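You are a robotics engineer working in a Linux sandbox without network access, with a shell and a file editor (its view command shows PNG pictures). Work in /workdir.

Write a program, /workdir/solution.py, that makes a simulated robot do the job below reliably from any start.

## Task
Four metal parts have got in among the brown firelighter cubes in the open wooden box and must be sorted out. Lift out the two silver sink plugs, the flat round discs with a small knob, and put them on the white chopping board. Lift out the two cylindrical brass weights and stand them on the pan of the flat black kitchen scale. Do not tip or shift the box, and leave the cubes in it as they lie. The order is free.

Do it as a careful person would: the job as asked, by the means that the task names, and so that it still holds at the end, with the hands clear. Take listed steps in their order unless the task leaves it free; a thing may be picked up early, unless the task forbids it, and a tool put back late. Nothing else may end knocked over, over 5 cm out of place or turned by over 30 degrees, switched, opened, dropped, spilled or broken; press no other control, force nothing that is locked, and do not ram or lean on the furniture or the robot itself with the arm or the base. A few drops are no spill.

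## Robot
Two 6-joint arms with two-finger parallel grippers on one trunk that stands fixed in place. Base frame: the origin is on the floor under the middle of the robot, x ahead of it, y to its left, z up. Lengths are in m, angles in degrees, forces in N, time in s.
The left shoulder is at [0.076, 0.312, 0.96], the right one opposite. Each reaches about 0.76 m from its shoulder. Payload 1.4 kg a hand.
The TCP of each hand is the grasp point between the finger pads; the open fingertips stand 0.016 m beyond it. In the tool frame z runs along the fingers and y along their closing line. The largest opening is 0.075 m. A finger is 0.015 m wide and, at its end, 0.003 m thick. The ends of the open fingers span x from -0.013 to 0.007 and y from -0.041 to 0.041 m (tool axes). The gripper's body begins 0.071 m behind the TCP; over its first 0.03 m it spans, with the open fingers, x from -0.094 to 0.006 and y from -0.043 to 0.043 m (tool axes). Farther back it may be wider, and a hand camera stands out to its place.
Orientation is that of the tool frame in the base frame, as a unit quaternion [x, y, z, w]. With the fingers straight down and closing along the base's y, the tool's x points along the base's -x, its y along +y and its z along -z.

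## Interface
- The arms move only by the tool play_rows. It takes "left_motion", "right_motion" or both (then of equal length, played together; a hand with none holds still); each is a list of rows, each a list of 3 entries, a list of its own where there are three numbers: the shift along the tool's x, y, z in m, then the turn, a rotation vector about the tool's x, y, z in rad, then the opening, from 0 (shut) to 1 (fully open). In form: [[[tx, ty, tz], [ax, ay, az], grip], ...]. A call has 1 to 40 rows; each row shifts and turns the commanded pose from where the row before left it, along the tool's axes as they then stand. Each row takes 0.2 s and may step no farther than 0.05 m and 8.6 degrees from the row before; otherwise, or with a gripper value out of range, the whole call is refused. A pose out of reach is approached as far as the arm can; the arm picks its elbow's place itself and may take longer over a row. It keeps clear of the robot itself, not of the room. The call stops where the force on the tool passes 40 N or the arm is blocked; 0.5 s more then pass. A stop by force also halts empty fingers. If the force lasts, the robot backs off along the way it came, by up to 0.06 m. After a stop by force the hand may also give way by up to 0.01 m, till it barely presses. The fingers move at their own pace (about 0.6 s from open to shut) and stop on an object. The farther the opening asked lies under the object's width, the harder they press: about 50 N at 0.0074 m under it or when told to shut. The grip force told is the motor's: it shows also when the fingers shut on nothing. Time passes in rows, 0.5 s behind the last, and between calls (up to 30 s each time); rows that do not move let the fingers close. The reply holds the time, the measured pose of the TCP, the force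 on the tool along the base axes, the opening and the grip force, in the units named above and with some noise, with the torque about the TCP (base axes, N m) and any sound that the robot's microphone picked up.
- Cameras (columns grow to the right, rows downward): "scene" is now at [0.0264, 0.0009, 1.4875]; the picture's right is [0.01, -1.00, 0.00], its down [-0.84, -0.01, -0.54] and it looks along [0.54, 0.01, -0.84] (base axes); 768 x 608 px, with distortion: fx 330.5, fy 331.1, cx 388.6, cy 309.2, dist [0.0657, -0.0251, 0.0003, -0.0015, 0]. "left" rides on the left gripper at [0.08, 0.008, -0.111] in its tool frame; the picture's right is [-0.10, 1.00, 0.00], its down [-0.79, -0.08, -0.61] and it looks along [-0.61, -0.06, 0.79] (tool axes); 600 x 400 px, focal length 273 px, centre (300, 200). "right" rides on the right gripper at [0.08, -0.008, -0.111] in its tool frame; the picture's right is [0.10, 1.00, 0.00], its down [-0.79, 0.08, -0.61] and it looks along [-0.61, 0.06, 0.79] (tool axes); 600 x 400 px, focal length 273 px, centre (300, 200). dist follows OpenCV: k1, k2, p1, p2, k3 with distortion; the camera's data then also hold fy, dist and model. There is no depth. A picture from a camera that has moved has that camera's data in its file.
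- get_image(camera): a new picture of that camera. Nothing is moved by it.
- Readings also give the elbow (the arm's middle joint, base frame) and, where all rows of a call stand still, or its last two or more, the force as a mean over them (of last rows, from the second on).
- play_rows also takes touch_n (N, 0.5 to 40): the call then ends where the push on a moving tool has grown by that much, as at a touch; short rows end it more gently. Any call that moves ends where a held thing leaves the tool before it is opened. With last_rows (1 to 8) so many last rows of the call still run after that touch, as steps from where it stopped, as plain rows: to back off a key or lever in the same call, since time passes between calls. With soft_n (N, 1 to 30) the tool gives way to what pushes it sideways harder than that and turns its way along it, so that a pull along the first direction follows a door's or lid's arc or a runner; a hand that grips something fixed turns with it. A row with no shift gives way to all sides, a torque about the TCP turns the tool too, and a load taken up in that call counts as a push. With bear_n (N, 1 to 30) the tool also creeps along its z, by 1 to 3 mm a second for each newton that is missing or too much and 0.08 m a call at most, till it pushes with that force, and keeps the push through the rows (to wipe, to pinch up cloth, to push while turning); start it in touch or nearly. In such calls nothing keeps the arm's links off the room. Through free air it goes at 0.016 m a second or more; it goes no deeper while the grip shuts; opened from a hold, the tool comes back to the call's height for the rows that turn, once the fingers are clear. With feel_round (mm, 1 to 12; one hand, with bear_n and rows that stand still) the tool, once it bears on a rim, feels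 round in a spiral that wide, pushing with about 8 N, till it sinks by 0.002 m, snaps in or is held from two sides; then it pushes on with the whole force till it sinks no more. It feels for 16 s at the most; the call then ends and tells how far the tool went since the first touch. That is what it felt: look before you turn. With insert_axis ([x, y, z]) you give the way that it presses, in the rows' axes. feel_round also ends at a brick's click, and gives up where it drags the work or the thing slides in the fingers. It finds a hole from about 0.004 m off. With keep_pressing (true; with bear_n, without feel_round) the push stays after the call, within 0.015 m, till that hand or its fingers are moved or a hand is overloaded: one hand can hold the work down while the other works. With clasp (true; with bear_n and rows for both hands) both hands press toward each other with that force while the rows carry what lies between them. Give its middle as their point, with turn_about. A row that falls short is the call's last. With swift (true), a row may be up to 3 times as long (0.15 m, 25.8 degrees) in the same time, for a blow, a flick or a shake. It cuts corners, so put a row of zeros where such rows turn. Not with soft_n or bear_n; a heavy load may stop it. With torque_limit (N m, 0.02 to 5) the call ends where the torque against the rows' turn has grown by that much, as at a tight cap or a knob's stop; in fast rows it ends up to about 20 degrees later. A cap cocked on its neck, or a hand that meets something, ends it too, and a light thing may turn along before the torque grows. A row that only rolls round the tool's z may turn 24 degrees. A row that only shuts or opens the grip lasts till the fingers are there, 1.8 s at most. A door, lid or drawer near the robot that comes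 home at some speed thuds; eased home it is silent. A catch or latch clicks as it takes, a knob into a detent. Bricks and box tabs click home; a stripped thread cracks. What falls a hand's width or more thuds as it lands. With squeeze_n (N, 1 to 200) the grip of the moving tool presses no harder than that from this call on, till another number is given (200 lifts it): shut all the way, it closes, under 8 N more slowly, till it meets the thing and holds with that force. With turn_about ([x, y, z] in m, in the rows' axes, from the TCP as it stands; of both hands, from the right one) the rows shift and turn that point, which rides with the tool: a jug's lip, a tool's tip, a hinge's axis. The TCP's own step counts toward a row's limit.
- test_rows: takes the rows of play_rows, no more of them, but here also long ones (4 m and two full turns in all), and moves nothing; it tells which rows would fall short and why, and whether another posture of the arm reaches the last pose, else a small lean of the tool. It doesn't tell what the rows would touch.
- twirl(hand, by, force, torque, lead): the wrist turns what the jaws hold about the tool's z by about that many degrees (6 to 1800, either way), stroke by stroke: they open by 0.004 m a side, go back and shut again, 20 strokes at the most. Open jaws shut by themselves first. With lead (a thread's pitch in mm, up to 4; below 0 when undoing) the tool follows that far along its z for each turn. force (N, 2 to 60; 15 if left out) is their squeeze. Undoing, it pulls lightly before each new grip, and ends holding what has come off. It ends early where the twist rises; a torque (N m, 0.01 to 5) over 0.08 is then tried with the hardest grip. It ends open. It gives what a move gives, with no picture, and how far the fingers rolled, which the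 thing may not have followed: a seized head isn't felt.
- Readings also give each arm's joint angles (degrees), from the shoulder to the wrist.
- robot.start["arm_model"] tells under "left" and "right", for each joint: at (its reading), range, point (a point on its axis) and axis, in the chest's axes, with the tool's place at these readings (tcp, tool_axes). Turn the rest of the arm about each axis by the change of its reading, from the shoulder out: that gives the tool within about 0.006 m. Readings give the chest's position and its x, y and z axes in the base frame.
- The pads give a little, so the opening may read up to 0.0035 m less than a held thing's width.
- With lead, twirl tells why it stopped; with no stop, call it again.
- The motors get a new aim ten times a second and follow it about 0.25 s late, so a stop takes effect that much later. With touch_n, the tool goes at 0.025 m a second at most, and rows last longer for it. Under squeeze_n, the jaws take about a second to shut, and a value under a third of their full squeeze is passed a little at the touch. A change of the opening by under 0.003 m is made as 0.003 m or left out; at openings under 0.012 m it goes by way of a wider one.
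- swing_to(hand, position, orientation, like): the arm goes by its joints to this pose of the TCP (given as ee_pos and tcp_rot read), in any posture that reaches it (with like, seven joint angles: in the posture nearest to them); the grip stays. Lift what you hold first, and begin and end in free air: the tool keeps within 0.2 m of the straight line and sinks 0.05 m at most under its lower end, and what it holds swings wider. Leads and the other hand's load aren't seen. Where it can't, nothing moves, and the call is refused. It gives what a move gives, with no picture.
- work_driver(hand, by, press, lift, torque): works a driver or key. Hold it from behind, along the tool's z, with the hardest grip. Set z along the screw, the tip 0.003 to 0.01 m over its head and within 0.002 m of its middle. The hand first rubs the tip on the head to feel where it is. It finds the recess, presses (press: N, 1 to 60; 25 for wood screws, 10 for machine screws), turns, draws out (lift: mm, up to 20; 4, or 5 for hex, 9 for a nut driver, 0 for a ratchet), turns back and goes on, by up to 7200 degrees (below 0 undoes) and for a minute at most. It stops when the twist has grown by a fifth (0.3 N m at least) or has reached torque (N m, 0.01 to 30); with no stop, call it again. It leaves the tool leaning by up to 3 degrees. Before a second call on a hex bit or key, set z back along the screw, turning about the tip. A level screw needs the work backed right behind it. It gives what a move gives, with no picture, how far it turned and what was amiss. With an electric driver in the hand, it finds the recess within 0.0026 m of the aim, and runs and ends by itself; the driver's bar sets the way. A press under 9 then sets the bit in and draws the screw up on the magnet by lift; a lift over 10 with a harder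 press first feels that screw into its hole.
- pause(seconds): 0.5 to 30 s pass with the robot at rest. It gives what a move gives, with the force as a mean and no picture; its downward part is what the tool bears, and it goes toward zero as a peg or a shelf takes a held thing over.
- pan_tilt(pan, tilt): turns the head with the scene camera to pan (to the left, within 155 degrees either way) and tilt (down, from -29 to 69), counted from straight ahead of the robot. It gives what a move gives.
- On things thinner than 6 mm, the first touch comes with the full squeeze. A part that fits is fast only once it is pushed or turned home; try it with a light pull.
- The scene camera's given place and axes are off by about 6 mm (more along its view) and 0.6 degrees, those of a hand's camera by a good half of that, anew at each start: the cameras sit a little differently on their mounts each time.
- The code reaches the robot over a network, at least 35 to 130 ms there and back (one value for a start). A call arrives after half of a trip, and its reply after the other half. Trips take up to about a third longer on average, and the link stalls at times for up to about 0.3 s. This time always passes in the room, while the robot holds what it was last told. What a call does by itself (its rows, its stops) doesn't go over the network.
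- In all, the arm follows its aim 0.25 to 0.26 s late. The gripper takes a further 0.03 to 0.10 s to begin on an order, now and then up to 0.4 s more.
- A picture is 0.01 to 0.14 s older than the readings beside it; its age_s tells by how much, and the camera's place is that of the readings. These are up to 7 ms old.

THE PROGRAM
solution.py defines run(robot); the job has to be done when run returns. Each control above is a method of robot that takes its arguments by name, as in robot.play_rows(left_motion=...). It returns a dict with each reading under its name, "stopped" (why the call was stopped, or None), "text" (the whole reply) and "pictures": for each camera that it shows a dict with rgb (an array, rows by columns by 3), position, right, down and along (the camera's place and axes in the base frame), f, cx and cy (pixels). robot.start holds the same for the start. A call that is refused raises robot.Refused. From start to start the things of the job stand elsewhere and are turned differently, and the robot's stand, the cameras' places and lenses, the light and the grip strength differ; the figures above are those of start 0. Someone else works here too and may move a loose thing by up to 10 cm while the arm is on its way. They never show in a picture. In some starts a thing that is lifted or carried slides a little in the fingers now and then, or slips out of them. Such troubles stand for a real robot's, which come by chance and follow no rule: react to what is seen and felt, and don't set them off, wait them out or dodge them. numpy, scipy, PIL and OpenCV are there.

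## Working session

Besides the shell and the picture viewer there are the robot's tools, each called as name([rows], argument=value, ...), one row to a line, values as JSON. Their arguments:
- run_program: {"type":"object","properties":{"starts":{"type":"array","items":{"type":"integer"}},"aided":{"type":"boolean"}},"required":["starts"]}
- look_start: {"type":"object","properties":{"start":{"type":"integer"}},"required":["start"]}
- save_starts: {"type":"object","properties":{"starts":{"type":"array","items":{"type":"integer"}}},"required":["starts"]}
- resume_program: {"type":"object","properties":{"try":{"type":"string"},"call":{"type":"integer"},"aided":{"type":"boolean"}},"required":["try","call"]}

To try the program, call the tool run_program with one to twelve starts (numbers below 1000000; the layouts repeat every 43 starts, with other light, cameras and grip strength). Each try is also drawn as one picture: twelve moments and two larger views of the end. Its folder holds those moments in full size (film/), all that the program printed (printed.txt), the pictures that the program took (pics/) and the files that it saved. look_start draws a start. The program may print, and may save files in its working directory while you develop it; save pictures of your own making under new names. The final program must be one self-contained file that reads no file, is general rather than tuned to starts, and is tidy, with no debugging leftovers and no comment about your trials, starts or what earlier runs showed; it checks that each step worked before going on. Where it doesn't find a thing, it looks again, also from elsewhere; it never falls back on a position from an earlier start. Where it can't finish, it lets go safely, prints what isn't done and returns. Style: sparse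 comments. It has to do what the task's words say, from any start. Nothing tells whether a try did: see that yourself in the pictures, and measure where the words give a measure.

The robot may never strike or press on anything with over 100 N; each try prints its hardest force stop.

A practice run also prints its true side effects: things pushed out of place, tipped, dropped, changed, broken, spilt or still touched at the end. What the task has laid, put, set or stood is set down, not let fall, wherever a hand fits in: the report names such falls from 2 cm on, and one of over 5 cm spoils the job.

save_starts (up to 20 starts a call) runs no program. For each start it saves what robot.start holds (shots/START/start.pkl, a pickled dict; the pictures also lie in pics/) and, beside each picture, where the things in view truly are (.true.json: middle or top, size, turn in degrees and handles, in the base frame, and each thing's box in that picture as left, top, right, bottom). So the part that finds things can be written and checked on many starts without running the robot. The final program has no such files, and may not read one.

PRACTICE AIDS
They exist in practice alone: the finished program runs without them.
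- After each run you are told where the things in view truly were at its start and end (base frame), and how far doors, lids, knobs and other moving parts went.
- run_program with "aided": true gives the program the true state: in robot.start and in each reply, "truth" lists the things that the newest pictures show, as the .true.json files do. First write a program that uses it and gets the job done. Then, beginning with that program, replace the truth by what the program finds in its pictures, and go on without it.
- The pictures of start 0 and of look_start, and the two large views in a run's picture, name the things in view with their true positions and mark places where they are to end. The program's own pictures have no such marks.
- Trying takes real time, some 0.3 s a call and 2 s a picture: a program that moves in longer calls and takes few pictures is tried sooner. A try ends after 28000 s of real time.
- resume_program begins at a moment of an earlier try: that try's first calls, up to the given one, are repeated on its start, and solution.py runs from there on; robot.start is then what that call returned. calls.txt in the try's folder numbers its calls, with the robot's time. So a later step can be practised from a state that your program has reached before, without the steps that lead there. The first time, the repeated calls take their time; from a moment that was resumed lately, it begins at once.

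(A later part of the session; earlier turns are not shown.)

run_program(starts=[222,223,224,225,226,227,228,229,230,231])

```text
start 222: the program ran to its end; ended at 660 s after 401 calls; force stops 0; side effects: weight200 tipped; weight200 was dropped, not set down; picture: runs/048_start222/film.png
truly, at the start (base frame, m): plug middle [0.47, 0.091, 0.93], turned 90.0 degrees; chopping board top [0.718, -0.319, 0.919], turned -176.0 degrees; plug middle [0.51, -0.105, 0.93], turned 90.0 degrees; two hundred gram weight middle [0.49, -0.037, 0.94], turned 90.0 degrees; kitchen scale pan top [0.68, -0.025, 0.928], turned -180.0 degrees; hundred gram weight middle [0.49, 0.023, 0.935], turned 90.0 degrees; firelighter cube middle [0.535, 0.093, 0.926], turned 90.0 degrees; kindling box middle [0.49, -0.007, 0.945], turned -180.0 degrees; firelighter cube middle [0.535, 0.023, 0.926], turned 90.0 degrees; kitchen scale tare button middle [0.625, 0.079, 0.929], slid to -0.0 (shut 0.0, open 0.002)
truly, at the end (base frame, m): plug middle [0.656, -0.216, 0.932], turned 79.0 degrees; chopping board top [0.718, -0.319, 0.919], turned -176.0 degrees; plug middle [0.665, -0.317, 0.932], turned 98.0 degrees; kitchen scale pan top [0.68, -0.025, 0.928], turned -180.0 degrees; hundred gram weight middle [0.653, -0.056, 0.946], turned 104.0 degrees
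truly, parts that move: kitchen scale tare button slides from 0 (shut) to 2 (open) mm: -0 at the start, -0 to -0 on the way, -0 at the end; island chest top drawer slides from 0 (shut) to 440 (open) mm: 0 at the start, 0 to 0 on the way, 0 at the end; island chest second drawer slides from 0 (shut) to 440 (open) mm: 0 at the start, 0 to 0 on the way, 0 at the end
The large weight has to be tried again: the right arm stopped: stopped in row 12 (right hand): the held thing left the tool; the commanded pose is now the measured one.
The small weight has to be tried again: the right arm stopped: stopped in row 2 (right hand): the held thing left the tool; the commanded pose is now the measured one.
Not done: a large weight is not on the scale.

start 223: the program ran to its end; ended at 583 s after 430 calls; force stops 0; side effects: none; picture: runs/048_start223/film.png
truly, at the start (base frame, m): plug middle [0.47, 0.248, 0.93], turned 90.0 degrees; chopping board top [0.708, -0.216, 0.919], turned -74.0 degrees; plug middle [0.51, 0.052, 0.93], turned 90.0 degrees; two hundred gram weight middle [0.49, 0.12, 0.94], turned 90.0 degrees; kitchen scale pan top [0.68, 0.132, 0.928], turned 180.0 degrees; hundred gram weight middle [0.49, 0.18, 0.935], turned 90.0 degrees; firelighter cube middle [0.445, 0.12, 0.926], turned 90.0 degrees; kindling box middle [0.49, 0.15, 0.945], turned -180.0 degrees; firelighter cube middle [0.535, 0.25, 0.926], turned 90.0 degrees; firelighter cube middle [0.535, 0.18, 0.926], turned 90.0 degrees; kitchen scale tare button middle [0.625, 0.236, 0.929], slid to -0.0 (shut 0.0, open 0.002); kitchen scale middle [0.68, 0.15, 0.919], turned 180.0 degrees
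truly, at the end (base frame, m): plug middle [0.694, -0.156, 0.932], turned 77.0 degrees; chopping board top [0.708, -0.216, 0.919], turned -74.0 degrees; plug middle [0.608, -0.235, 0.932], turned 116.0 degrees; two hundred gram weight middle [0.656, 0.1, 0.951], turned 72.0 degrees; kitchen scale pan top [0.68, 0.132, 0.928], turned -180.0 degrees; hundred gram weight middle [0.652, 0.16, 0.946], turned 76.0 degrees; firelighter cube middle [0.535, 0.25, 0.926], turned 90.0 degrees; kindling box middle [0.49, 0.15, 0.945], turned -180.0 degrees; firelighter cube middle [0.445, 0.12, 0.926], turned 90.0 degrees; firelighter cube middle [0.535, 0.18, 0.926], turned 90.0 degrees; kitchen scale tare button middle [0.625, 0.236, 0.929], slid to -0.0 (shut 0.0, open 0.002)
truly, parts that move: kitchen scale tare button slides from 0 (shut) to 2 (open) mm: -0 at the start, -0 to -0 on the way, -0 at the end; island chest top drawer slides from 0 (shut) to 440 (open) mm: 0 at the start, 0 to 0 on the way, 0 at the end
The plug has to be tried again: the right arm stopped: stopped in row 2 (right hand): the held thing left the tool; the commanded pose is now the measured one.

start 224: the program ran to its end; ended at 395 s after 303 calls; force stops 0; side effects: none; picture: runs/048_start224/film.png
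truly, at the start (base frame, m): plug middle [0.519, 0.028, 0.93], turned 90.0 degrees; chopping board top [0.724, -0.385, 0.919], turned 90.0 degrees; plug middle [0.559, -0.168, 0.93], turned 90.0 degrees; two hundred gram weight middle [0.539, -0.1, 0.94], turned 90.0 degrees; kitchen scale pan top [0.729, -0.088, 0.928], turned -180.0 degrees; hundred gram weight middle [0.539, -0.04, 0.935], turned 90.0 degrees; firelighter cube middle [0.584, 0.03, 0.926], turned 90.0 degrees
truly, at the end (base frame, m): plug middle [0.611, -0.431, 0.932], turned 61.0 degrees; chopping board top [0.724, -0.385, 0.919], turned 90.0 degrees; plug middle [0.617, -0.319, 0.932], turned 98.0 degrees; two hundred gram weight middle [0.699, -0.117, 0.951], turned 106.0 degrees; kitchen scale pan top [0.729, -0.088, 0.928], turned -180.0 degrees; hundred gram weight middle [0.687, -0.073, 0.946], turned 99.0 degrees; firelighter cube middle [0.494, -0.1, 0.926], turned 90.0 degrees
truly, parts that move: kitchen scale tare button slides from 0 (shut) to 2 (open) mm: -0 at the start, -0 to -0 on the way, -0 at the end; island chest top drawer slides from 0 (shut) to 440 (open) mm: 0 at the start, 0 to 0 on the way, 0 at the end; island chest second drawer slides from 0 (shut) to 440 (open) mm: 0 at the start, 0 to 0 on the way, 0 at the end

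start 225: the program ran to its end; ended at 405 s after 285 calls; force stops 0; side effects: none; picture: runs/048_start225/film.png
truly, at the start (base frame, m): plug middle [0.47, 0.271, 0.93], turned 90.0 degrees; chopping board top [0.648, -0.147, 0.919], turned -85.0 degrees; plug middle [0.51, 0.075, 0.93], turned 90.0 degrees; two hundred gram weight middle [0.49, 0.143, 0.94], turned 90.0 degrees; kitchen scale pan top [0.68, 0.155, 0.928], turned 180.0 degrees; hundred gram weight middle [0.49, 0.203, 0.935], turned 90.0 degrees; firelighter cube middle [0.535, 0.273, 0.926], turned 90.0 degrees; chopping board middle [0.648, -0.147, 0.914], turned -88.0 degrees; kindling box middle [0.49, 0.173, 0.945], turned -180.0 degrees; firelighter cube middle [0.535, 0.203, 0.926], turned 90.0 degrees; kitchen scale tare button middle [0.625, 0.259, 0.929], slid to -0.0 (shut 0.0, open 0.002)
truly, at the end (base frame, m): plug middle [0.547, -0.21, 0.932], turned 39.0 degrees; chopping board top [0.648, -0.147, 0.919], turned -85.0 degrees; plug middle [0.539, -0.096, 0.932], turned 77.0 degrees; two hundred gram weight middle [0.656, 0.123, 0.951], turned 77.0 degrees; kitchen scale pan top [0.68, 0.155, 0.928], turned -180.0 degrees; hundred gram weight middle [0.65, 0.183, 0.946], turned 90.0 degrees; firelighter cube middle [0.535, 0.273, 0.926], turned 90.0 degrees; kindling box middle [0.49, 0.173, 0.945], turned -180.0 degrees; firelighter cube middle [0.445, 0.143, 0.926], turned 90.0 degrees; firelighter cube middle [0.535, 0.203, 0.926], turned 90.0 degrees; kitchen scale tare button middle [0.625, 0.259, 0.929], slid to -0.0 (shut 0.0, open 0.002)
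truly, parts that move: kitchen scale tare button slides from 0 (shut) to 2 (open) mm: -0 at the start, -0 to -0 on the way, -0 at the end; island chest top drawer slides from 0 (shut) to 440 (open) mm: 0 at the start, 0 to 0 on the way, 0 at the end; island chest second drawer slides from 0 (shut) to 440 (open) mm: 0 at the start, 0 to 0 on the way, 0 at the end; island chest third drawer slides from 0 (shut) to 440 (open) mm: 0 at the start, 0 to 0 on the way, 0 at the end

start 226: the program ran to its end; ended at 407 s after 290 calls; force stops 0; side effects: none; picture: runs/048_start226/film.png
truly, at the start (base frame, m): plug middle [0.456, 0.078, 0.93], turned 90.0 degrees; chopping board top [0.661, -0.335, 0.919], turned 90.0 degrees; plug middle [0.496, -0.118, 0.93], turned 90.0 degrees; two hundred gram weight middle [0.476, -0.05, 0.94], turned 90.0 degrees; kitchen scale pan top [0.666, -0.038, 0.928], turned 180.0 degrees; hundred gram weight middle [0.476, 0.01, 0.935], turned 90.0 degrees; firelighter cube middle [0.431, -0.05, 0.926], turned 90.0 degrees; firelighter cube middle [0.521, 0.08, 0.926], turned 90.0 degrees; kindling box middle [0.476, -0.02, 0.945], turned -180.0 degrees; chopping board middle [0.661, -0.335, 0.914], turned 87.0 degrees; firelighter cube middle [0.521, 0.01, 0.926], turned 90.0 degrees; kitchen scale tare button middle [0.611, 0.066, 0.929], slid to -0.0 (shut 0.0, open 0.002)
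truly, at the end (base frame, m): plug middle [0.607, -0.384, 0.932], turned 66.0 degrees; chopping board top [0.661, -0.335, 0.919], turned 90.0 degrees; plug middle [0.56, -0.327, 0.932], turned 97.0 degrees; two hundred gram weight middle [0.639, -0.065, 0.951], turned 104.0 degrees; kitchen scale pan top [0.666, -0.038, 0.928], turned 180.0 degrees; hundred gram weight middle [0.633, -0.008, 0.946], turned 104.0 degrees; chopping board middle [0.661, -0.335, 0.914], turned 87.0 degrees; firelighter cube middle [0.431, -0.05, 0.926], turned 90.0 degrees
truly, parts that move: kitchen scale tare button slides from 0 (shut) to 2 (open) mm: -0 at the start, -0 to -0 on the way, -0 at the end

start 227: the program ran to its end; ended at 259 s after 124 calls; force stops 0; side effects: none; picture: runs/048_start227/film.png
truly, at the start (base frame, m): plug middle [0.755, 0.091, 0.93], turned 45.0 degrees; chopping board top [0.576, -0.312, 0.919], turned 48.0 degrees; plug middle [0.645, -0.076, 0.93], turned 45.0 degrees; two hundred gram weight middle [0.679, -0.014, 0.94], turned 45.0 degrees; kitchen scale pan top [0.822, -0.14, 0.928], turned 135.0 degrees; hundred gram weight middle [0.721, 0.028, 0.935], turned 45.0 degrees; chopping board middle [0.576, -0.312, 0.914], turned 45.0 degrees; island chest top drawer middle [0.632, -0.231, 0.785], slid to 0.0 (shut 0.0, open 0.44); island chest second drawer middle [0.632, -0.231, 0.655], slid to 0.0 (shut 0.0, open 0.44); kindling box middle [0.7, 0.007, 0.945], turned 135.0 degrees
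truly, at the end (base frame, m): plug middle [0.755, 0.091, 0.93], turned 45.0 degrees; chopping board top [0.576, -0.312, 0.919], turned 48.0 degrees; plug middle [0.62, -0.262, 0.932], turned 20.0 degrees; two hundred gram weight middle [0.679, -0.014, 0.94], turned 45.0 degrees; kitchen scale pan top [0.822, -0.14, 0.928], turned 135.0 degrees; hundred gram weight middle [0.721, 0.028, 0.935], turned 45.0 degrees; chopping board middle [0.576, -0.312, 0.914], turned 45.0 degrees
truly, parts that move: island chest top drawer slides from 0 (shut) to 440 (open) mm: 0 at the start, 0 to 0 on the way, 0 at the end; island chest second drawer slides from 0 (shut) to 440 (open) mm: 0 at the start, 0 to 0 on the way, 0 at the end; kitchen scale tare button slides from 0 (shut) to 2 (open) mm: -0 at the start, -0 to -0 on the way, -0 at the end; island chest third drawer slides from 0 (shut) to 440 (open) mm: 0 at the start, 0 to 0 on the way, 0 at the end
Not done: a plug is not on the board.
Not done: a large weight is not on the scale.
Not done: a small weight is not on the scale.

start 228: the program ran to its end; ended at 641 s after 426 calls; force stops 0; side effects: weight100 tipped; picture: runs/048_start228/film.png
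truly, at the start (base frame, m): plug middle [0.47, 0.294, 0.93], turned 90.0 degrees; chopping board top [0.61, -0.178, 0.919], turned 110.0 degrees; plug middle [0.51, 0.098, 0.93], turned 90.0 degrees; two hundred gram weight middle [0.49, 0.166, 0.94], turned 90.0 degrees; kitchen scale pan top [0.68, 0.178, 0.928], turned -180.0 degrees; hundred gram weight middle [0.49, 0.226, 0.935], turned 90.0 degrees; chopping board middle [0.61, -0.178, 0.914], turned 107.0 degrees; firelighter cube middle [0.535, 0.296, 0.926], turned 90.0 degrees; firelighter cube middle [0.445, 0.166, 0.926], turned 90.0 degrees; kindling box middle [0.49, 0.196, 0.945], turned -180.0 degrees; island chest top drawer middle [0.61, -0.116, 0.785], slid to 0.0 (shut 0.0, open 0.44); firelighter cube middle [0.535, 0.226, 0.926], turned 90.0 degrees; island chest second drawer middle [0.61, -0.116, 0.655], slid to 0.0 (shut 0.0, open 0.44); kitchen scale tare button middle [0.625, 0.282, 0.929], slid to -0.0 (shut 0.0, open 0.002)
truly, at the end (base frame, m): plug middle [0.526, -0.258, 0.932], turned 6.0 degrees; chopping board top [0.61, -0.178, 0.919], turned 110.0 degrees; plug middle [0.492, -0.153, 0.932], turned 62.0 degrees; two hundred gram weight middle [0.652, 0.208, 0.951], turned 91.0 degrees; kitchen scale pan top [0.68, 0.178, 0.928], turned 180.0 degrees; hundred gram weight middle [0.445, 0.251, 0.929], turned 28.0 degrees; firelighter cube middle [0.535, 0.296, 0.926], turned 90.0 degrees; kindling box middle [0.49, 0.196, 0.945], turned 180.0 degrees; firelighter cube middle [0.445, 0.166, 0.926], turned 90.0 degrees; firelighter cube middle [0.535, 0.226, 0.926], turned 90.0 degrees; kitchen scale tare button middle [0.625, 0.282, 0.929], slid to -0.0 (shut 0.0, open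 0.002)
truly, parts that move: island chest top drawer slides from 0 (shut) to 440 (open) mm: 0 at the start, 0 to 0 on the way, 0 at the end; island chest second drawer slides from 0 (shut) to 440 (open) mm: 0 at the start, 0 to 0 on the way, 0 at the end; kitchen scale tare button slides from 0 (shut) to 2 (open) mm: -0 at the start, -0 to -0 on the way, -0 at the end
The small weight has to be tried again: it is not in the fingers.
The small weight has to be tried again: the left arm stopped: stopped in row 2 (left hand): the held thing left the tool; the commanded pose is now the measured one.
Not done: a small weight is not on the scale.

start 229: the program ran to its end; ended at 397 s after 306 calls; force stops 0; side effects: none; picture: runs/048_start229/film.png
truly, at the start (base frame, m): plug middle [0.412, 0.178, 0.93], turned 90.0 degrees; chopping board top [0.714, -0.228, 0.919], turned 88.0 degrees; plug middle [0.452, -0.018, 0.93], turned 90.0 degrees; two hundred gram weight middle [0.432, 0.05, 0.94], turned 90.0 degrees; kitchen scale pan top [0.622, 0.062, 0.928], turned 180.0 degrees; hundred gram weight middle [0.432, 0.11, 0.935], turned 90.0 degrees; firelighter cube middle [0.477, 0.18, 0.926], turned 90.0 degrees; kindling box middle [0.432, 0.08, 0.945], turned -180.0 degrees; firelighter cube middle [0.477, 0.11, 0.926], turned 90.0 degrees; firelighter cube middle [0.387, 0.05, 0.926], turned 90.0 degrees; kitchen scale tare button middle [0.567, 0.166, 0.929], slid to -0.0 (shut 0.0, open 0.002); kitchen scale middle [0.622, 0.08, 0.919], turned 180.0 degrees; chopping board middle [0.714, -0.228, 0.914], turned 85.0 degrees; island chest second drawer middle [0.66, -0.166, 0.655], slid to 0.0 (shut 0.0, open 0.44)
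truly, at the end (base frame, m): plug middle [0.613, -0.164, 0.932], turned 15.0 degrees; chopping board top [0.714, -0.228, 0.919], turned 88.0 degrees; plug middle [0.606, -0.275, 0.932], turned 12.0 degrees; two hundred gram weight middle [0.592, 0.03, 0.951], turned 82.0 degrees; kitchen scale pan top [0.622, 0.062, 0.928], turned -180.0 degrees; hundred gram weight middle [0.591, 0.091, 0.946], turned 88.0 degrees; firelighter cube middle [0.477, 0.18, 0.926], turned 90.0 degrees; firelighter cube middle [0.477, 0.11, 0.926], turned 90.0 degrees; kindling box middle [0.432, 0.08, 0.945], turned 180.0 degrees; kitchen scale tare button middle [0.567, 0.166, 0.929], slid to -0.0 (shut 0.0, open 0.002); firelighter cube middle [0.387, 0.05, 0.926], turned 90.0 degrees
truly, parts that move: kitchen scale tare button slides from 0 (shut) to 2 (open) mm: -0 at the start, -0 to -0 on the way, -0 at the end; island chest second drawer slides from 0 (shut) to 440 (open) mm: 0 at the start, 0 to 0 on the way, 0 at the end

start 230: the program ran to its end; ended at 824 s after 550 calls; force stops 0; side effects: none; picture: runs/048_start230/film.png
truly, at the start (base frame, m): plug middle [0.47, 0.229, 0.93], turned 90.0 degrees; chopping board top [0.664, -0.221, 0.919], turned 113.0 degrees; plug middle [0.51, 0.033, 0.93], turned 90.0 degrees; two hundred gram weight middle [0.49, 0.101, 0.94], turned 90.0 degrees; kitchen scale pan top [0.68, 0.113, 0.928], turned -180.0 degrees; hundred gram weight middle [0.49, 0.161, 0.935], turned 90.0 degrees; firelighter cube middle [0.535, 0.231, 0.926], turned 90.0 degrees; kindling box middle [0.49, 0.131, 0.945], turned -180.0 degrees; firelighter cube middle [0.535, 0.161, 0.926], turned 90.0 degrees;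 kitchen scale tare button middle [0.625, 0.217, 0.929], slid to -0.0 (shut 0.0, open 0.002); kitchen scale middle [0.68, 0.131, 0.919], turned -180.0 degrees
truly, at the end (base frame, m): plug middle [0.587, -0.305, 0.932], turned 63.0 degrees; chopping board top [0.664, -0.221, 0.919], turned 113.0 degrees; plug middle [0.596, -0.187, 0.932], turned 121.0 degrees; two hundred gram weight middle [0.655, 0.141, 0.951], turned 70.0 degrees; kitchen scale pan top [0.68, 0.113, 0.928], turned -180.0 degrees; hundred gram weight middle [0.654, 0.082, 0.946], turned 53.0 degrees; firelighter cube middle [0.535, 0.231, 0.926], turned 90.0 degrees; kindling box middle [0.49, 0.131, 0.945], turned -180.0 degrees; firelighter cube middle [0.445, 0.101, 0.926], turned 90.0 degrees; firelighter cube middle [0.535, 0.161, 0.926], turned 90.0 degrees; kitchen scale tare button middle [0.625, 0.217, 0.929], slid to -0.0 (shut 0.0, open 0.002)
truly, parts that move: kitchen scale tare button slides from 0 (shut) to 2 (open) mm: -0 at the start, -0 to -0 on the way, -0 at the end; island chest top drawer slides from 0 (shut) to 440 (open) mm: 0 at the start, 0 to 0 on the way, 0 at the end
The small weight has to be tried again: it is not in the fingers.
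The plug has to be tried again: the right arm stopped: stopped in row 2 (right hand): the held thing left the tool; the commanded pose is now the measured one.

start 231: the program ran to its end; ended at 394 s after 298 calls; force stops 0; side effects: none; picture: runs/048_start231/film.png
truly, at the start (base frame, m): plug middle [0.397, 0.228, 0.93], turned 90.0 degrees; chopping board top [0.505, -0.245, 0.919], turned 99.0 degrees; plug middle [0.437, 0.032, 0.93], turned 90.0 degrees; two hundred gram weight middle [0.417, 0.1, 0.94], turned 90.0 degrees; kitchen scale pan top [0.607, 0.112, 0.928], turned -180.0 degrees; hundred gram weight middle [0.417, 0.16, 0.935], turned 90.0 degrees; firelighter cube middle [0.462, 0.23, 0.926], turned 90.0 degrees; kindling box middle [0.417, 0.13, 0.945], turned -180.0 degrees; firelighter cube middle [0.462, 0.16, 0.926], turned 90.0 degrees; firelighter cube middle [0.372, 0.1, 0.926], turned 90.0 degrees; kitchen scale tare button middle [0.552, 0.216, 0.929], slid to -0.0 (shut 0.0, open 0.002); kitchen scale middle [0.607, 0.13, 0.919], turned -180.0 degrees; chopping board middle [0.505, -0.245, 0.914], turned 96.0 degrees
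truly, at the end (base frame, m): plug middle [0.498, -0.185, 0.932], turned 34.0 degrees; chopping board top [0.505, -0.245, 0.919], turned 99.0 degrees; plug middle [0.399, -0.2, 0.932], turned 47.0 degrees; two hundred gram weight middle [0.578, 0.139, 0.951], turned 102.0 degrees; kitchen scale pan top [0.607, 0.112, 0.928], turned -180.0 degrees; hundred gram weight middle [0.575, 0.082, 0.946], turned 97.0 degrees; firelighter cube middle [0.462, 0.23, 0.926], turned 90.0 degrees; chopping board middle [0.505, -0.245, 0.914], turned 96.0 degrees; kindling box middle [0.417, 0.13, 0.945], turned 180.0 degrees; firelighter cube middle [0.462, 0.16, 0.926], turned 90.0 degrees; firelighter cube middle [0.372, 0.1, 0.926], turned 90.0 degrees; kitchen scale tare button middle [0.552, 0.216, 0.929], slid to -0.0 (shut 0.0, open 0.002)
truly, parts that move: kitchen scale tare button slides from 0 (shut) to 2 (open) mm: -0 at the start, -0 to -0 on the way, -0 at the end; island chest top drawer slides from 0 (shut) to 440 (open) mm: 0 at the start, 0 to 0 on the way, 0 at the end
```

View /workdir/runs/048_start222/film.png

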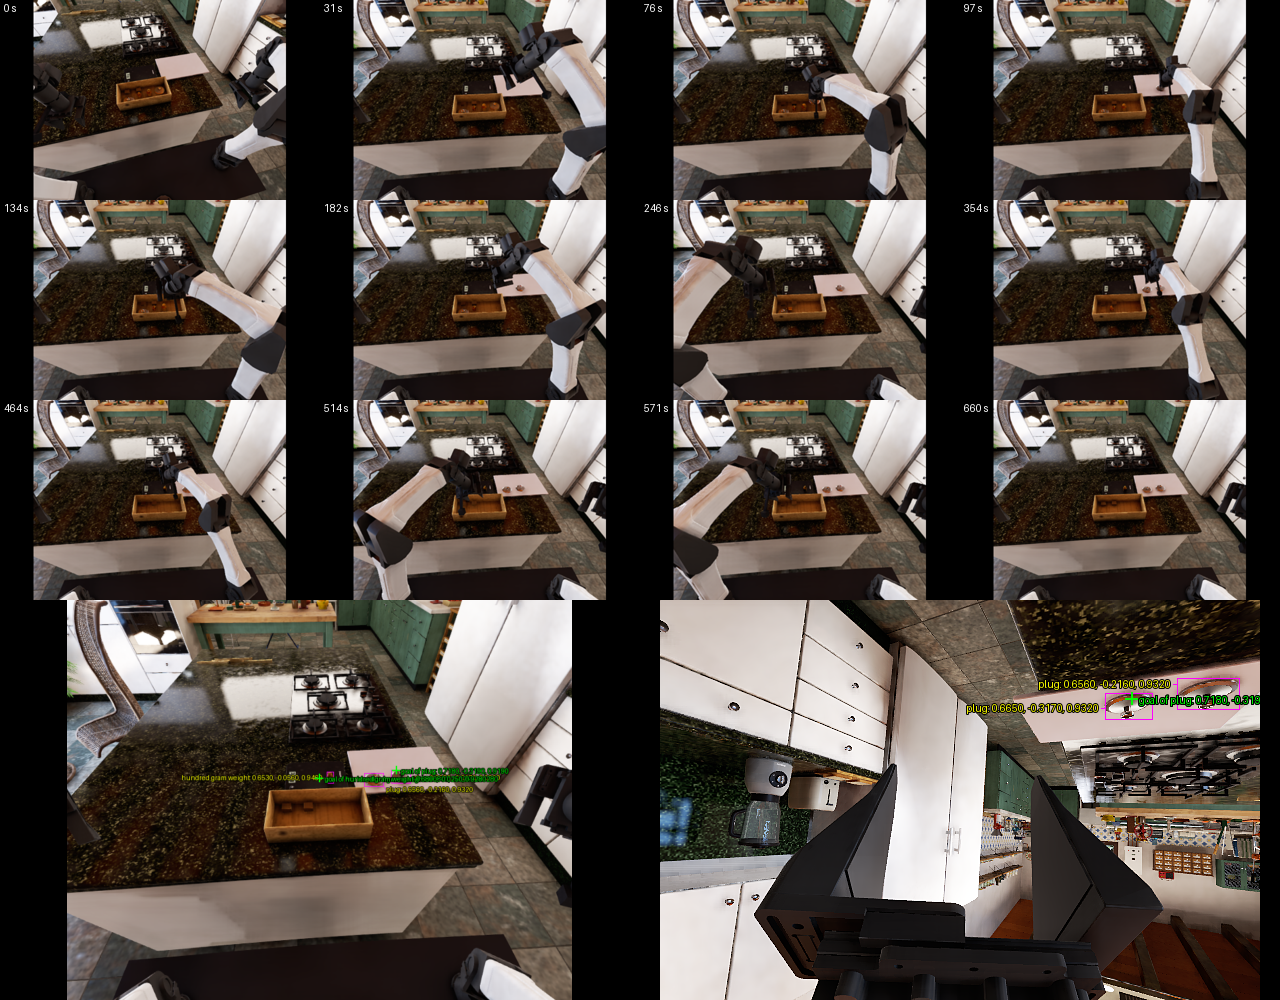

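```bash
cd /workdir; wc -l src/*.py; cat src/f_job.py
```

```text
  201 src/a_base.py
  259 src/b_see.py
  183 src/c_parts.py
  264 src/d_arm.py
  264 src/e_plan.py
  256 src/f_job.py
   29 src/z_dev.py
 1456 total
# ---------------------------------------------------------------- the job

HEAD_SPREAD = np.diag([0.6 * DEG] * 3 + [0.007] * 3) ** 2
HEAD_AIMS = ((-3, 48), (-20, 45), (15, 45), (0, 35), (0, 62))
THINGS = (("box", BOX, lambda view: find_box(view, HEAD_SPREAD * 1e-4)[0], 0.004),
          ("board", BOARD, find_board, 0.012), ("scale", SCALE, find_scale, 0.012))
FOUND, PLAIN, CERTAIN = 0.095, 0.125, 0.18
MOST_FAILURES, MOST_ROUNDS = 6, 30


class Job:
    def __init__(self, robot):
        self.robot, self.scene = robot, Scene()
        self.arms = [Arm(robot, hand) for hand in SIDE]
        self.head_error = self.overview = None
        self.clues, self.turns = [], 0

    def head_view(self):
        view = View(self.robot.get_image(camera="scene")["pictures"]["scene"])
        if self.head_error is None:
            error = find_box(view, HEAD_SPREAD)[1]
            if error is None:
                return view
            self.head_error = error.reshape(2, 3) @ view.axes
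        turn, shift = self.head_error @ view.axes.T
        view.axes, view.eye = rot(turn) @ view.axes, view.eye + shift
        LOG.append(dict(hand="scene", view=slim(view), box=self.scene.box, parts=[(p.kind.name, p.foot) for p in self.scene.parts]))  # DEV
        return view

    def find_things(self):
        scene = self.scene
        for pan, tilt in HEAD_AIMS:
            self.robot.pan_tilt(pan=pan, tilt=tilt)
            self.overview = self.head_view()
            found = [find(self.overview) for _, _, find, _ in THINGS]
            if all(found):
                scene.box, scene.board, scene.scale = found
                return
        raise Trouble("the box, the board and the scale were not all found")

    def follow_things(self, view):
        """Keeps up with a box, board or scale that has been moved; tells whether one was."""
        moved = False
        for name, half, find, slack in THINGS:
            old, new = getattr(self.scene, name), find(view)
            if new and new.score > 0.8 * old.score and new.shift_from(old) > slack:
                print(f"The {name} has moved.")
                for part in self.scene.parts:
                    if part.seen and outside(old.local(part.foot), half) < 0:
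                        part.foot, part.seen = part.foot + new.origin - old.origin, 0
                setattr(self.scene, name, new)
                moved = True
        return moved

    def survey(self, arm, points, count):
        """Views of the points from different sides; those that the box vouches for come first."""
        views, weights = [], np.ones(len(points))
        self.park(other_than=arm)
        arm.set_width(WIDEST)
        for _ in range(count + 2):
            self.turns += 1
            pose, sight = arm.lookout(self.scene.box, points, weights, views, self.turns)
            arm.travel(pose)
            views.append(arm.look(self.scene.box))
            weights *= 1 - 0.8 * sight
            if sum(view.fitted for view in views) == count:
                break
        return [view for view in views if view.fitted] or views[:count]

    def park(self, other_than=None):
        for arm in self.arms:
            if arm is not other_than:
                arm.park()

    def nearest_arm(self, point):
        return min(self.arms, key=lambda arm: np.linalg.norm(point - arm_base(arm.hand)))

    def identify(self, part, views, places, any_pose, hint=np.zeros(3)):
        """Score, foot and axis of the best match above the places."""
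        scene, kind = self.scene, part.kind
        feet = np.vstack([places, scene.rim_places(places)]) if part.dropped else places
        feet = feet[scene.from_others(feet + 0.004 * UP, part) > kind.radius - 0.005]
        places = places[scene.from_others(places + 0.012 * UP, part) > 0.008]
        best = find_upright(views, scene.box, kind, feet) if len(feet) else (0, np.zeros(3), UP)
        print("found", kind.name, len(views), round(best[0], 2), (scene.box.local(best[1]) * 1000).round(1))  # DEV
        if any_pose and len(places) and best[0] < CERTAIN:
            value, foot, axis = find_fallen(views, scene.box, kind, places, hint)
            print("found fallen", round(value, 2), (scene.box.local(foot) * 1000).round(1), axis.round(2))  # DEV
            doubt = 0.0 if part.dropped and outside(scene.box.local(foot), BOX) > 0 else 0.04  # cubes mislead
            if axis[2] < np.cos(8 * DEG) and value > best[0] + doubt + (0.01 if part.dropped else 0.04):
                best = (value - doubt, foot, axis)
        return best

    def inspect(self, part, arm):
        """Looks for a part where it was last known to be; a faint match has to be just there."""
        points = part.middle + 0.5 * (part.kind.radius + 0.01) * grid([-1, 1], [-1, 1], [-1, 1])
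        any_pose, hint = part.dropped or not part.upright, part.axis * (part.seen > 0)
        places, views, part.seen = self.scene.places_round(part.middle, 0.02), [], 0
        for count in [3] if any_pose else [1, 2]:
            views += self.survey(arm, points, count)
            value, foot, axis = self.identify(part, views, places, any_pose, hint)
            expected = part.laid or np.linalg.norm(foot - part.foot) < 0.006
            if value > (FOUND if expected and count > 1 else PLAIN):
                part.seen, part.foot, part.axis = value, foot, axis
                break

    def search(self):
        """Looks for the missing parts where something has changed, and all over the box."""
        scene, corners = self.scene, grid([-0.02, 0.02], [-0.02, 0.02], [-0.01, 0.01])
        missing = [part for part in scene.parts if not part.seen]
        for clue in self.clues[:4] + [None]:
            if all(part.seen > CERTAIN for part in missing):
                break
            if clue is None:
                points, places = scene.floor_places(0.04), scene.floor_places(0.002)
                points = np.vstack([points, points + 0.025 * UP])
                views = [view for arm in self.arms for view in self.survey(arm, points, 3)]
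            else:
                places, views = scene.places_round(clue, 0.04), self.survey(self.nearest_arm(clue), clue + corners, 3)
            for part in missing:
                best = self.identify(part, views, places, True)
                if best[0] > max(part.seen, FOUND):
                    part.seen, part.foot, part.axis = best

    def take_stock(self):
        """Brings what is known up to date."""
        scene = self.scene
        self.park()
        before, self.overview = self.overview, self.head_view()
        self.follow_things(self.overview)
        changes = changed_places(before, self.overview)
        print("dev changes", [(scene.box.local(c)[:2] * 1000).round().tolist() for c in changes if scene.inside_work_area(c) > -0.1])  # DEV
        for part in scene.parts:
            if part.foot is not None:
                if not part.seen or np.any(np.linalg.norm(changes - part.middle, axis=1) < part.kind.radius + 0.012):
                    self.inspect(part, self.nearest_arm(part.foot))
        self.clues = [clue for clue in list(changes) + self.clues if scene.inside_work_area(clue) > -0.1
                      and outside(scene.box.local(clue), BOX) > 0 and scene.from_others(clue, None) > 0.02]
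        self.search()
        for part in scene.parts:
            if not part.seen:
                part.foot, part.failures = None, part.failures + 1
        if all(part.seen for part in scene.parts):
            self.clues = []

    def pick(self, part, planned):
        scene, arm, kind, before = self.scene, planned.arm, part.kind, part.middle
        self.inspect(part, arm)
        if not part.seen or np.linalg.norm(part.middle - before) > 0.012:
            raise Trouble("it is no longer where it was")
        ways = [way for way in scene.ways(arm, part, planned.grip) if abs(way.angle - planned.angle) < 20 * DEG]
        if not ways:
            raise Trouble("there is no room for the hand")
        way = min(ways, key=lambda w: w.cost + abs(w.angle - planned.angle) / (4 * DEG))
        print("pick", kind.name, arm.hand, (way.grip.height, round(way.grip.twist / DEG)), round(way.angle / DEG), len(way.poses), ((part.middle - before) * 1000).round(1))  # DEV
        arm.set_width(way.grip.opening)
        arm.travel(way.poses[-1])
        arm.route = way.poses
        arm.step_to(way.poses[-1])
        arm.step_to(way.poses[-1])
        arm.look(scene.box)
        for pose in way.poses[::-1]:
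            arm.sink_to(pose)
            if arm.push > 0.025:
                part.blocked += (way.poses[0][1],)
                raise Trouble("the hand is blocked")
        miss = arm.pose[0] - way.poses[0][0]
        for _ in range(8):
            before, miss = miss, arm.step_to(way.poses[0])
            if np.abs(miss).max() < 0.0013 and np.abs(miss - before).max() < 0.002:
                break
        arm.set_width(0)
        print("grip", (miss * 1000).round(1), arm.width, ((arm.pose[0] - way.poses[0][0]) * 1000).round(1))  # DEV
        if abs(arm.width - way.grip.width + 0.001) > 0.003:
            arm.let_go(max(way.grip.width, arm.width) + way.grip.room)
            raise Trouble("it is not in the fingers")
        if part.upright and part.foot[2] == FLOOR:
            scene.stands.append((part.foot, kind))
        arm.load, part.laid, part.blocked = in_hand(kind, way.grip, way.angle), False, ()
        return way

    def put(self, part, picked, spots, costs=0.0):
        scene, arm, kind = self.scene, picked.arm, part.kind
        ways = scene.ways(arm, part, picked.grip, spots, costs, picked.angle)
        way = min(ways, key=lambda w: w.cost + lean_cost(kind, picked.angle, w), default=None)
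        if way is None or abs(way.angle - picked.angle) > MOST_LEAN:
            raise Trouble("there is no room to set it down")
        print("put", arm.hand, round(way.angle / DEG), len(way.poses), way.spot.round(3))  # DEV
        arm.travel(way.poses[-1], 0.03)
        arm.step_to(way.poses[-1])
        if self.follow_things(self.head_view()):
            raise Trouble("something has been moved")
        arm.route, part.foot, part.axis = way.poses, way.spot[:3], way.spot[3:]
        arm.lower(way.poses[::-1])
        print("touch", ((arm.pose[0] - way.poses[0][0]) * 1000).round(1), round(arm.push * 1000, 1))  # DEV
        part.laid, part.dropped = True, not part.upright

    def move(self, part, planned, spot):
        """Takes a part to its goal or the given spot; failing that, back to where it was."""
        arm, picked = planned.arm, self.pick(part, planned)
        for target in (spot, spot, part.spot):
            try:
                arm.withdraw()
                self.put(part, picked, *(self.scene.goal_spots(part.kind) if target is None else [target[None]]))
                break
            except Trouble as trouble:
                if not arm.holding:
                    self.clues.insert(0, arm.pose[0] * [1, 1, 0] + (COUNTER + 0.02) * UP)
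                    part.foot, part.dropped = None, True
                    raise
                print(f"The {part.kind.name} is still in the hand: {trouble}.")
                part.failures += 1
        arm.let_go(picked.grip.opening)

    def next_move(self):
        """Does the easiest thing that is left; False when there is none."""
        scene = self.scene
        waiting = [part for part in scene.parts if not scene.done(part) and part.failures < MOST_FAILURES]
        plans = [(*scene.plan(self.arms, part), part) for part in waiting if part.seen]
        _, way, spot, part = min(plans, key=lambda plan: plan[0] + plan[3].failures, default=[None] * 4)
        if way is None:
            for *_, part in plans:  # out of reach, or mistaken: look afresh
                self.clues.insert(0, part.middle)
                part.foot, part.seen, part.dropped, part.failures = None, 0, False, part.failures + 2
            return any(part.failures < MOST_FAILURES for part in waiting)
        try:
            self.move(part, way, spot)
        except Trouble as trouble:
            print(f"The {part.kind.name} has to be tried again: {trouble}.")
            part.failures += 1
        way.arm.load, part.seen = None, 0
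        return True

    def sort(self):
        for arm in self.arms:
            arm.unfold()
        self.find_things()
        for _ in range(MOST_ROUNDS):
            try:
                self.take_stock()
                if not self.next_move():
                    break
            except Trouble as trouble:
                print(f"Looking round was cut short: {trouble}.")
        self.park()


def run(robot):
    job = Job(robot)
    try:
        job.sort()
    except Trouble as trouble:
        print(f"Stopped: {trouble}.")
    for part in job.scene.parts:
        if not job.scene.done(part):
            print(f"Not done: a {part.kind.name} is not on the {part.kind.goal}.")
```

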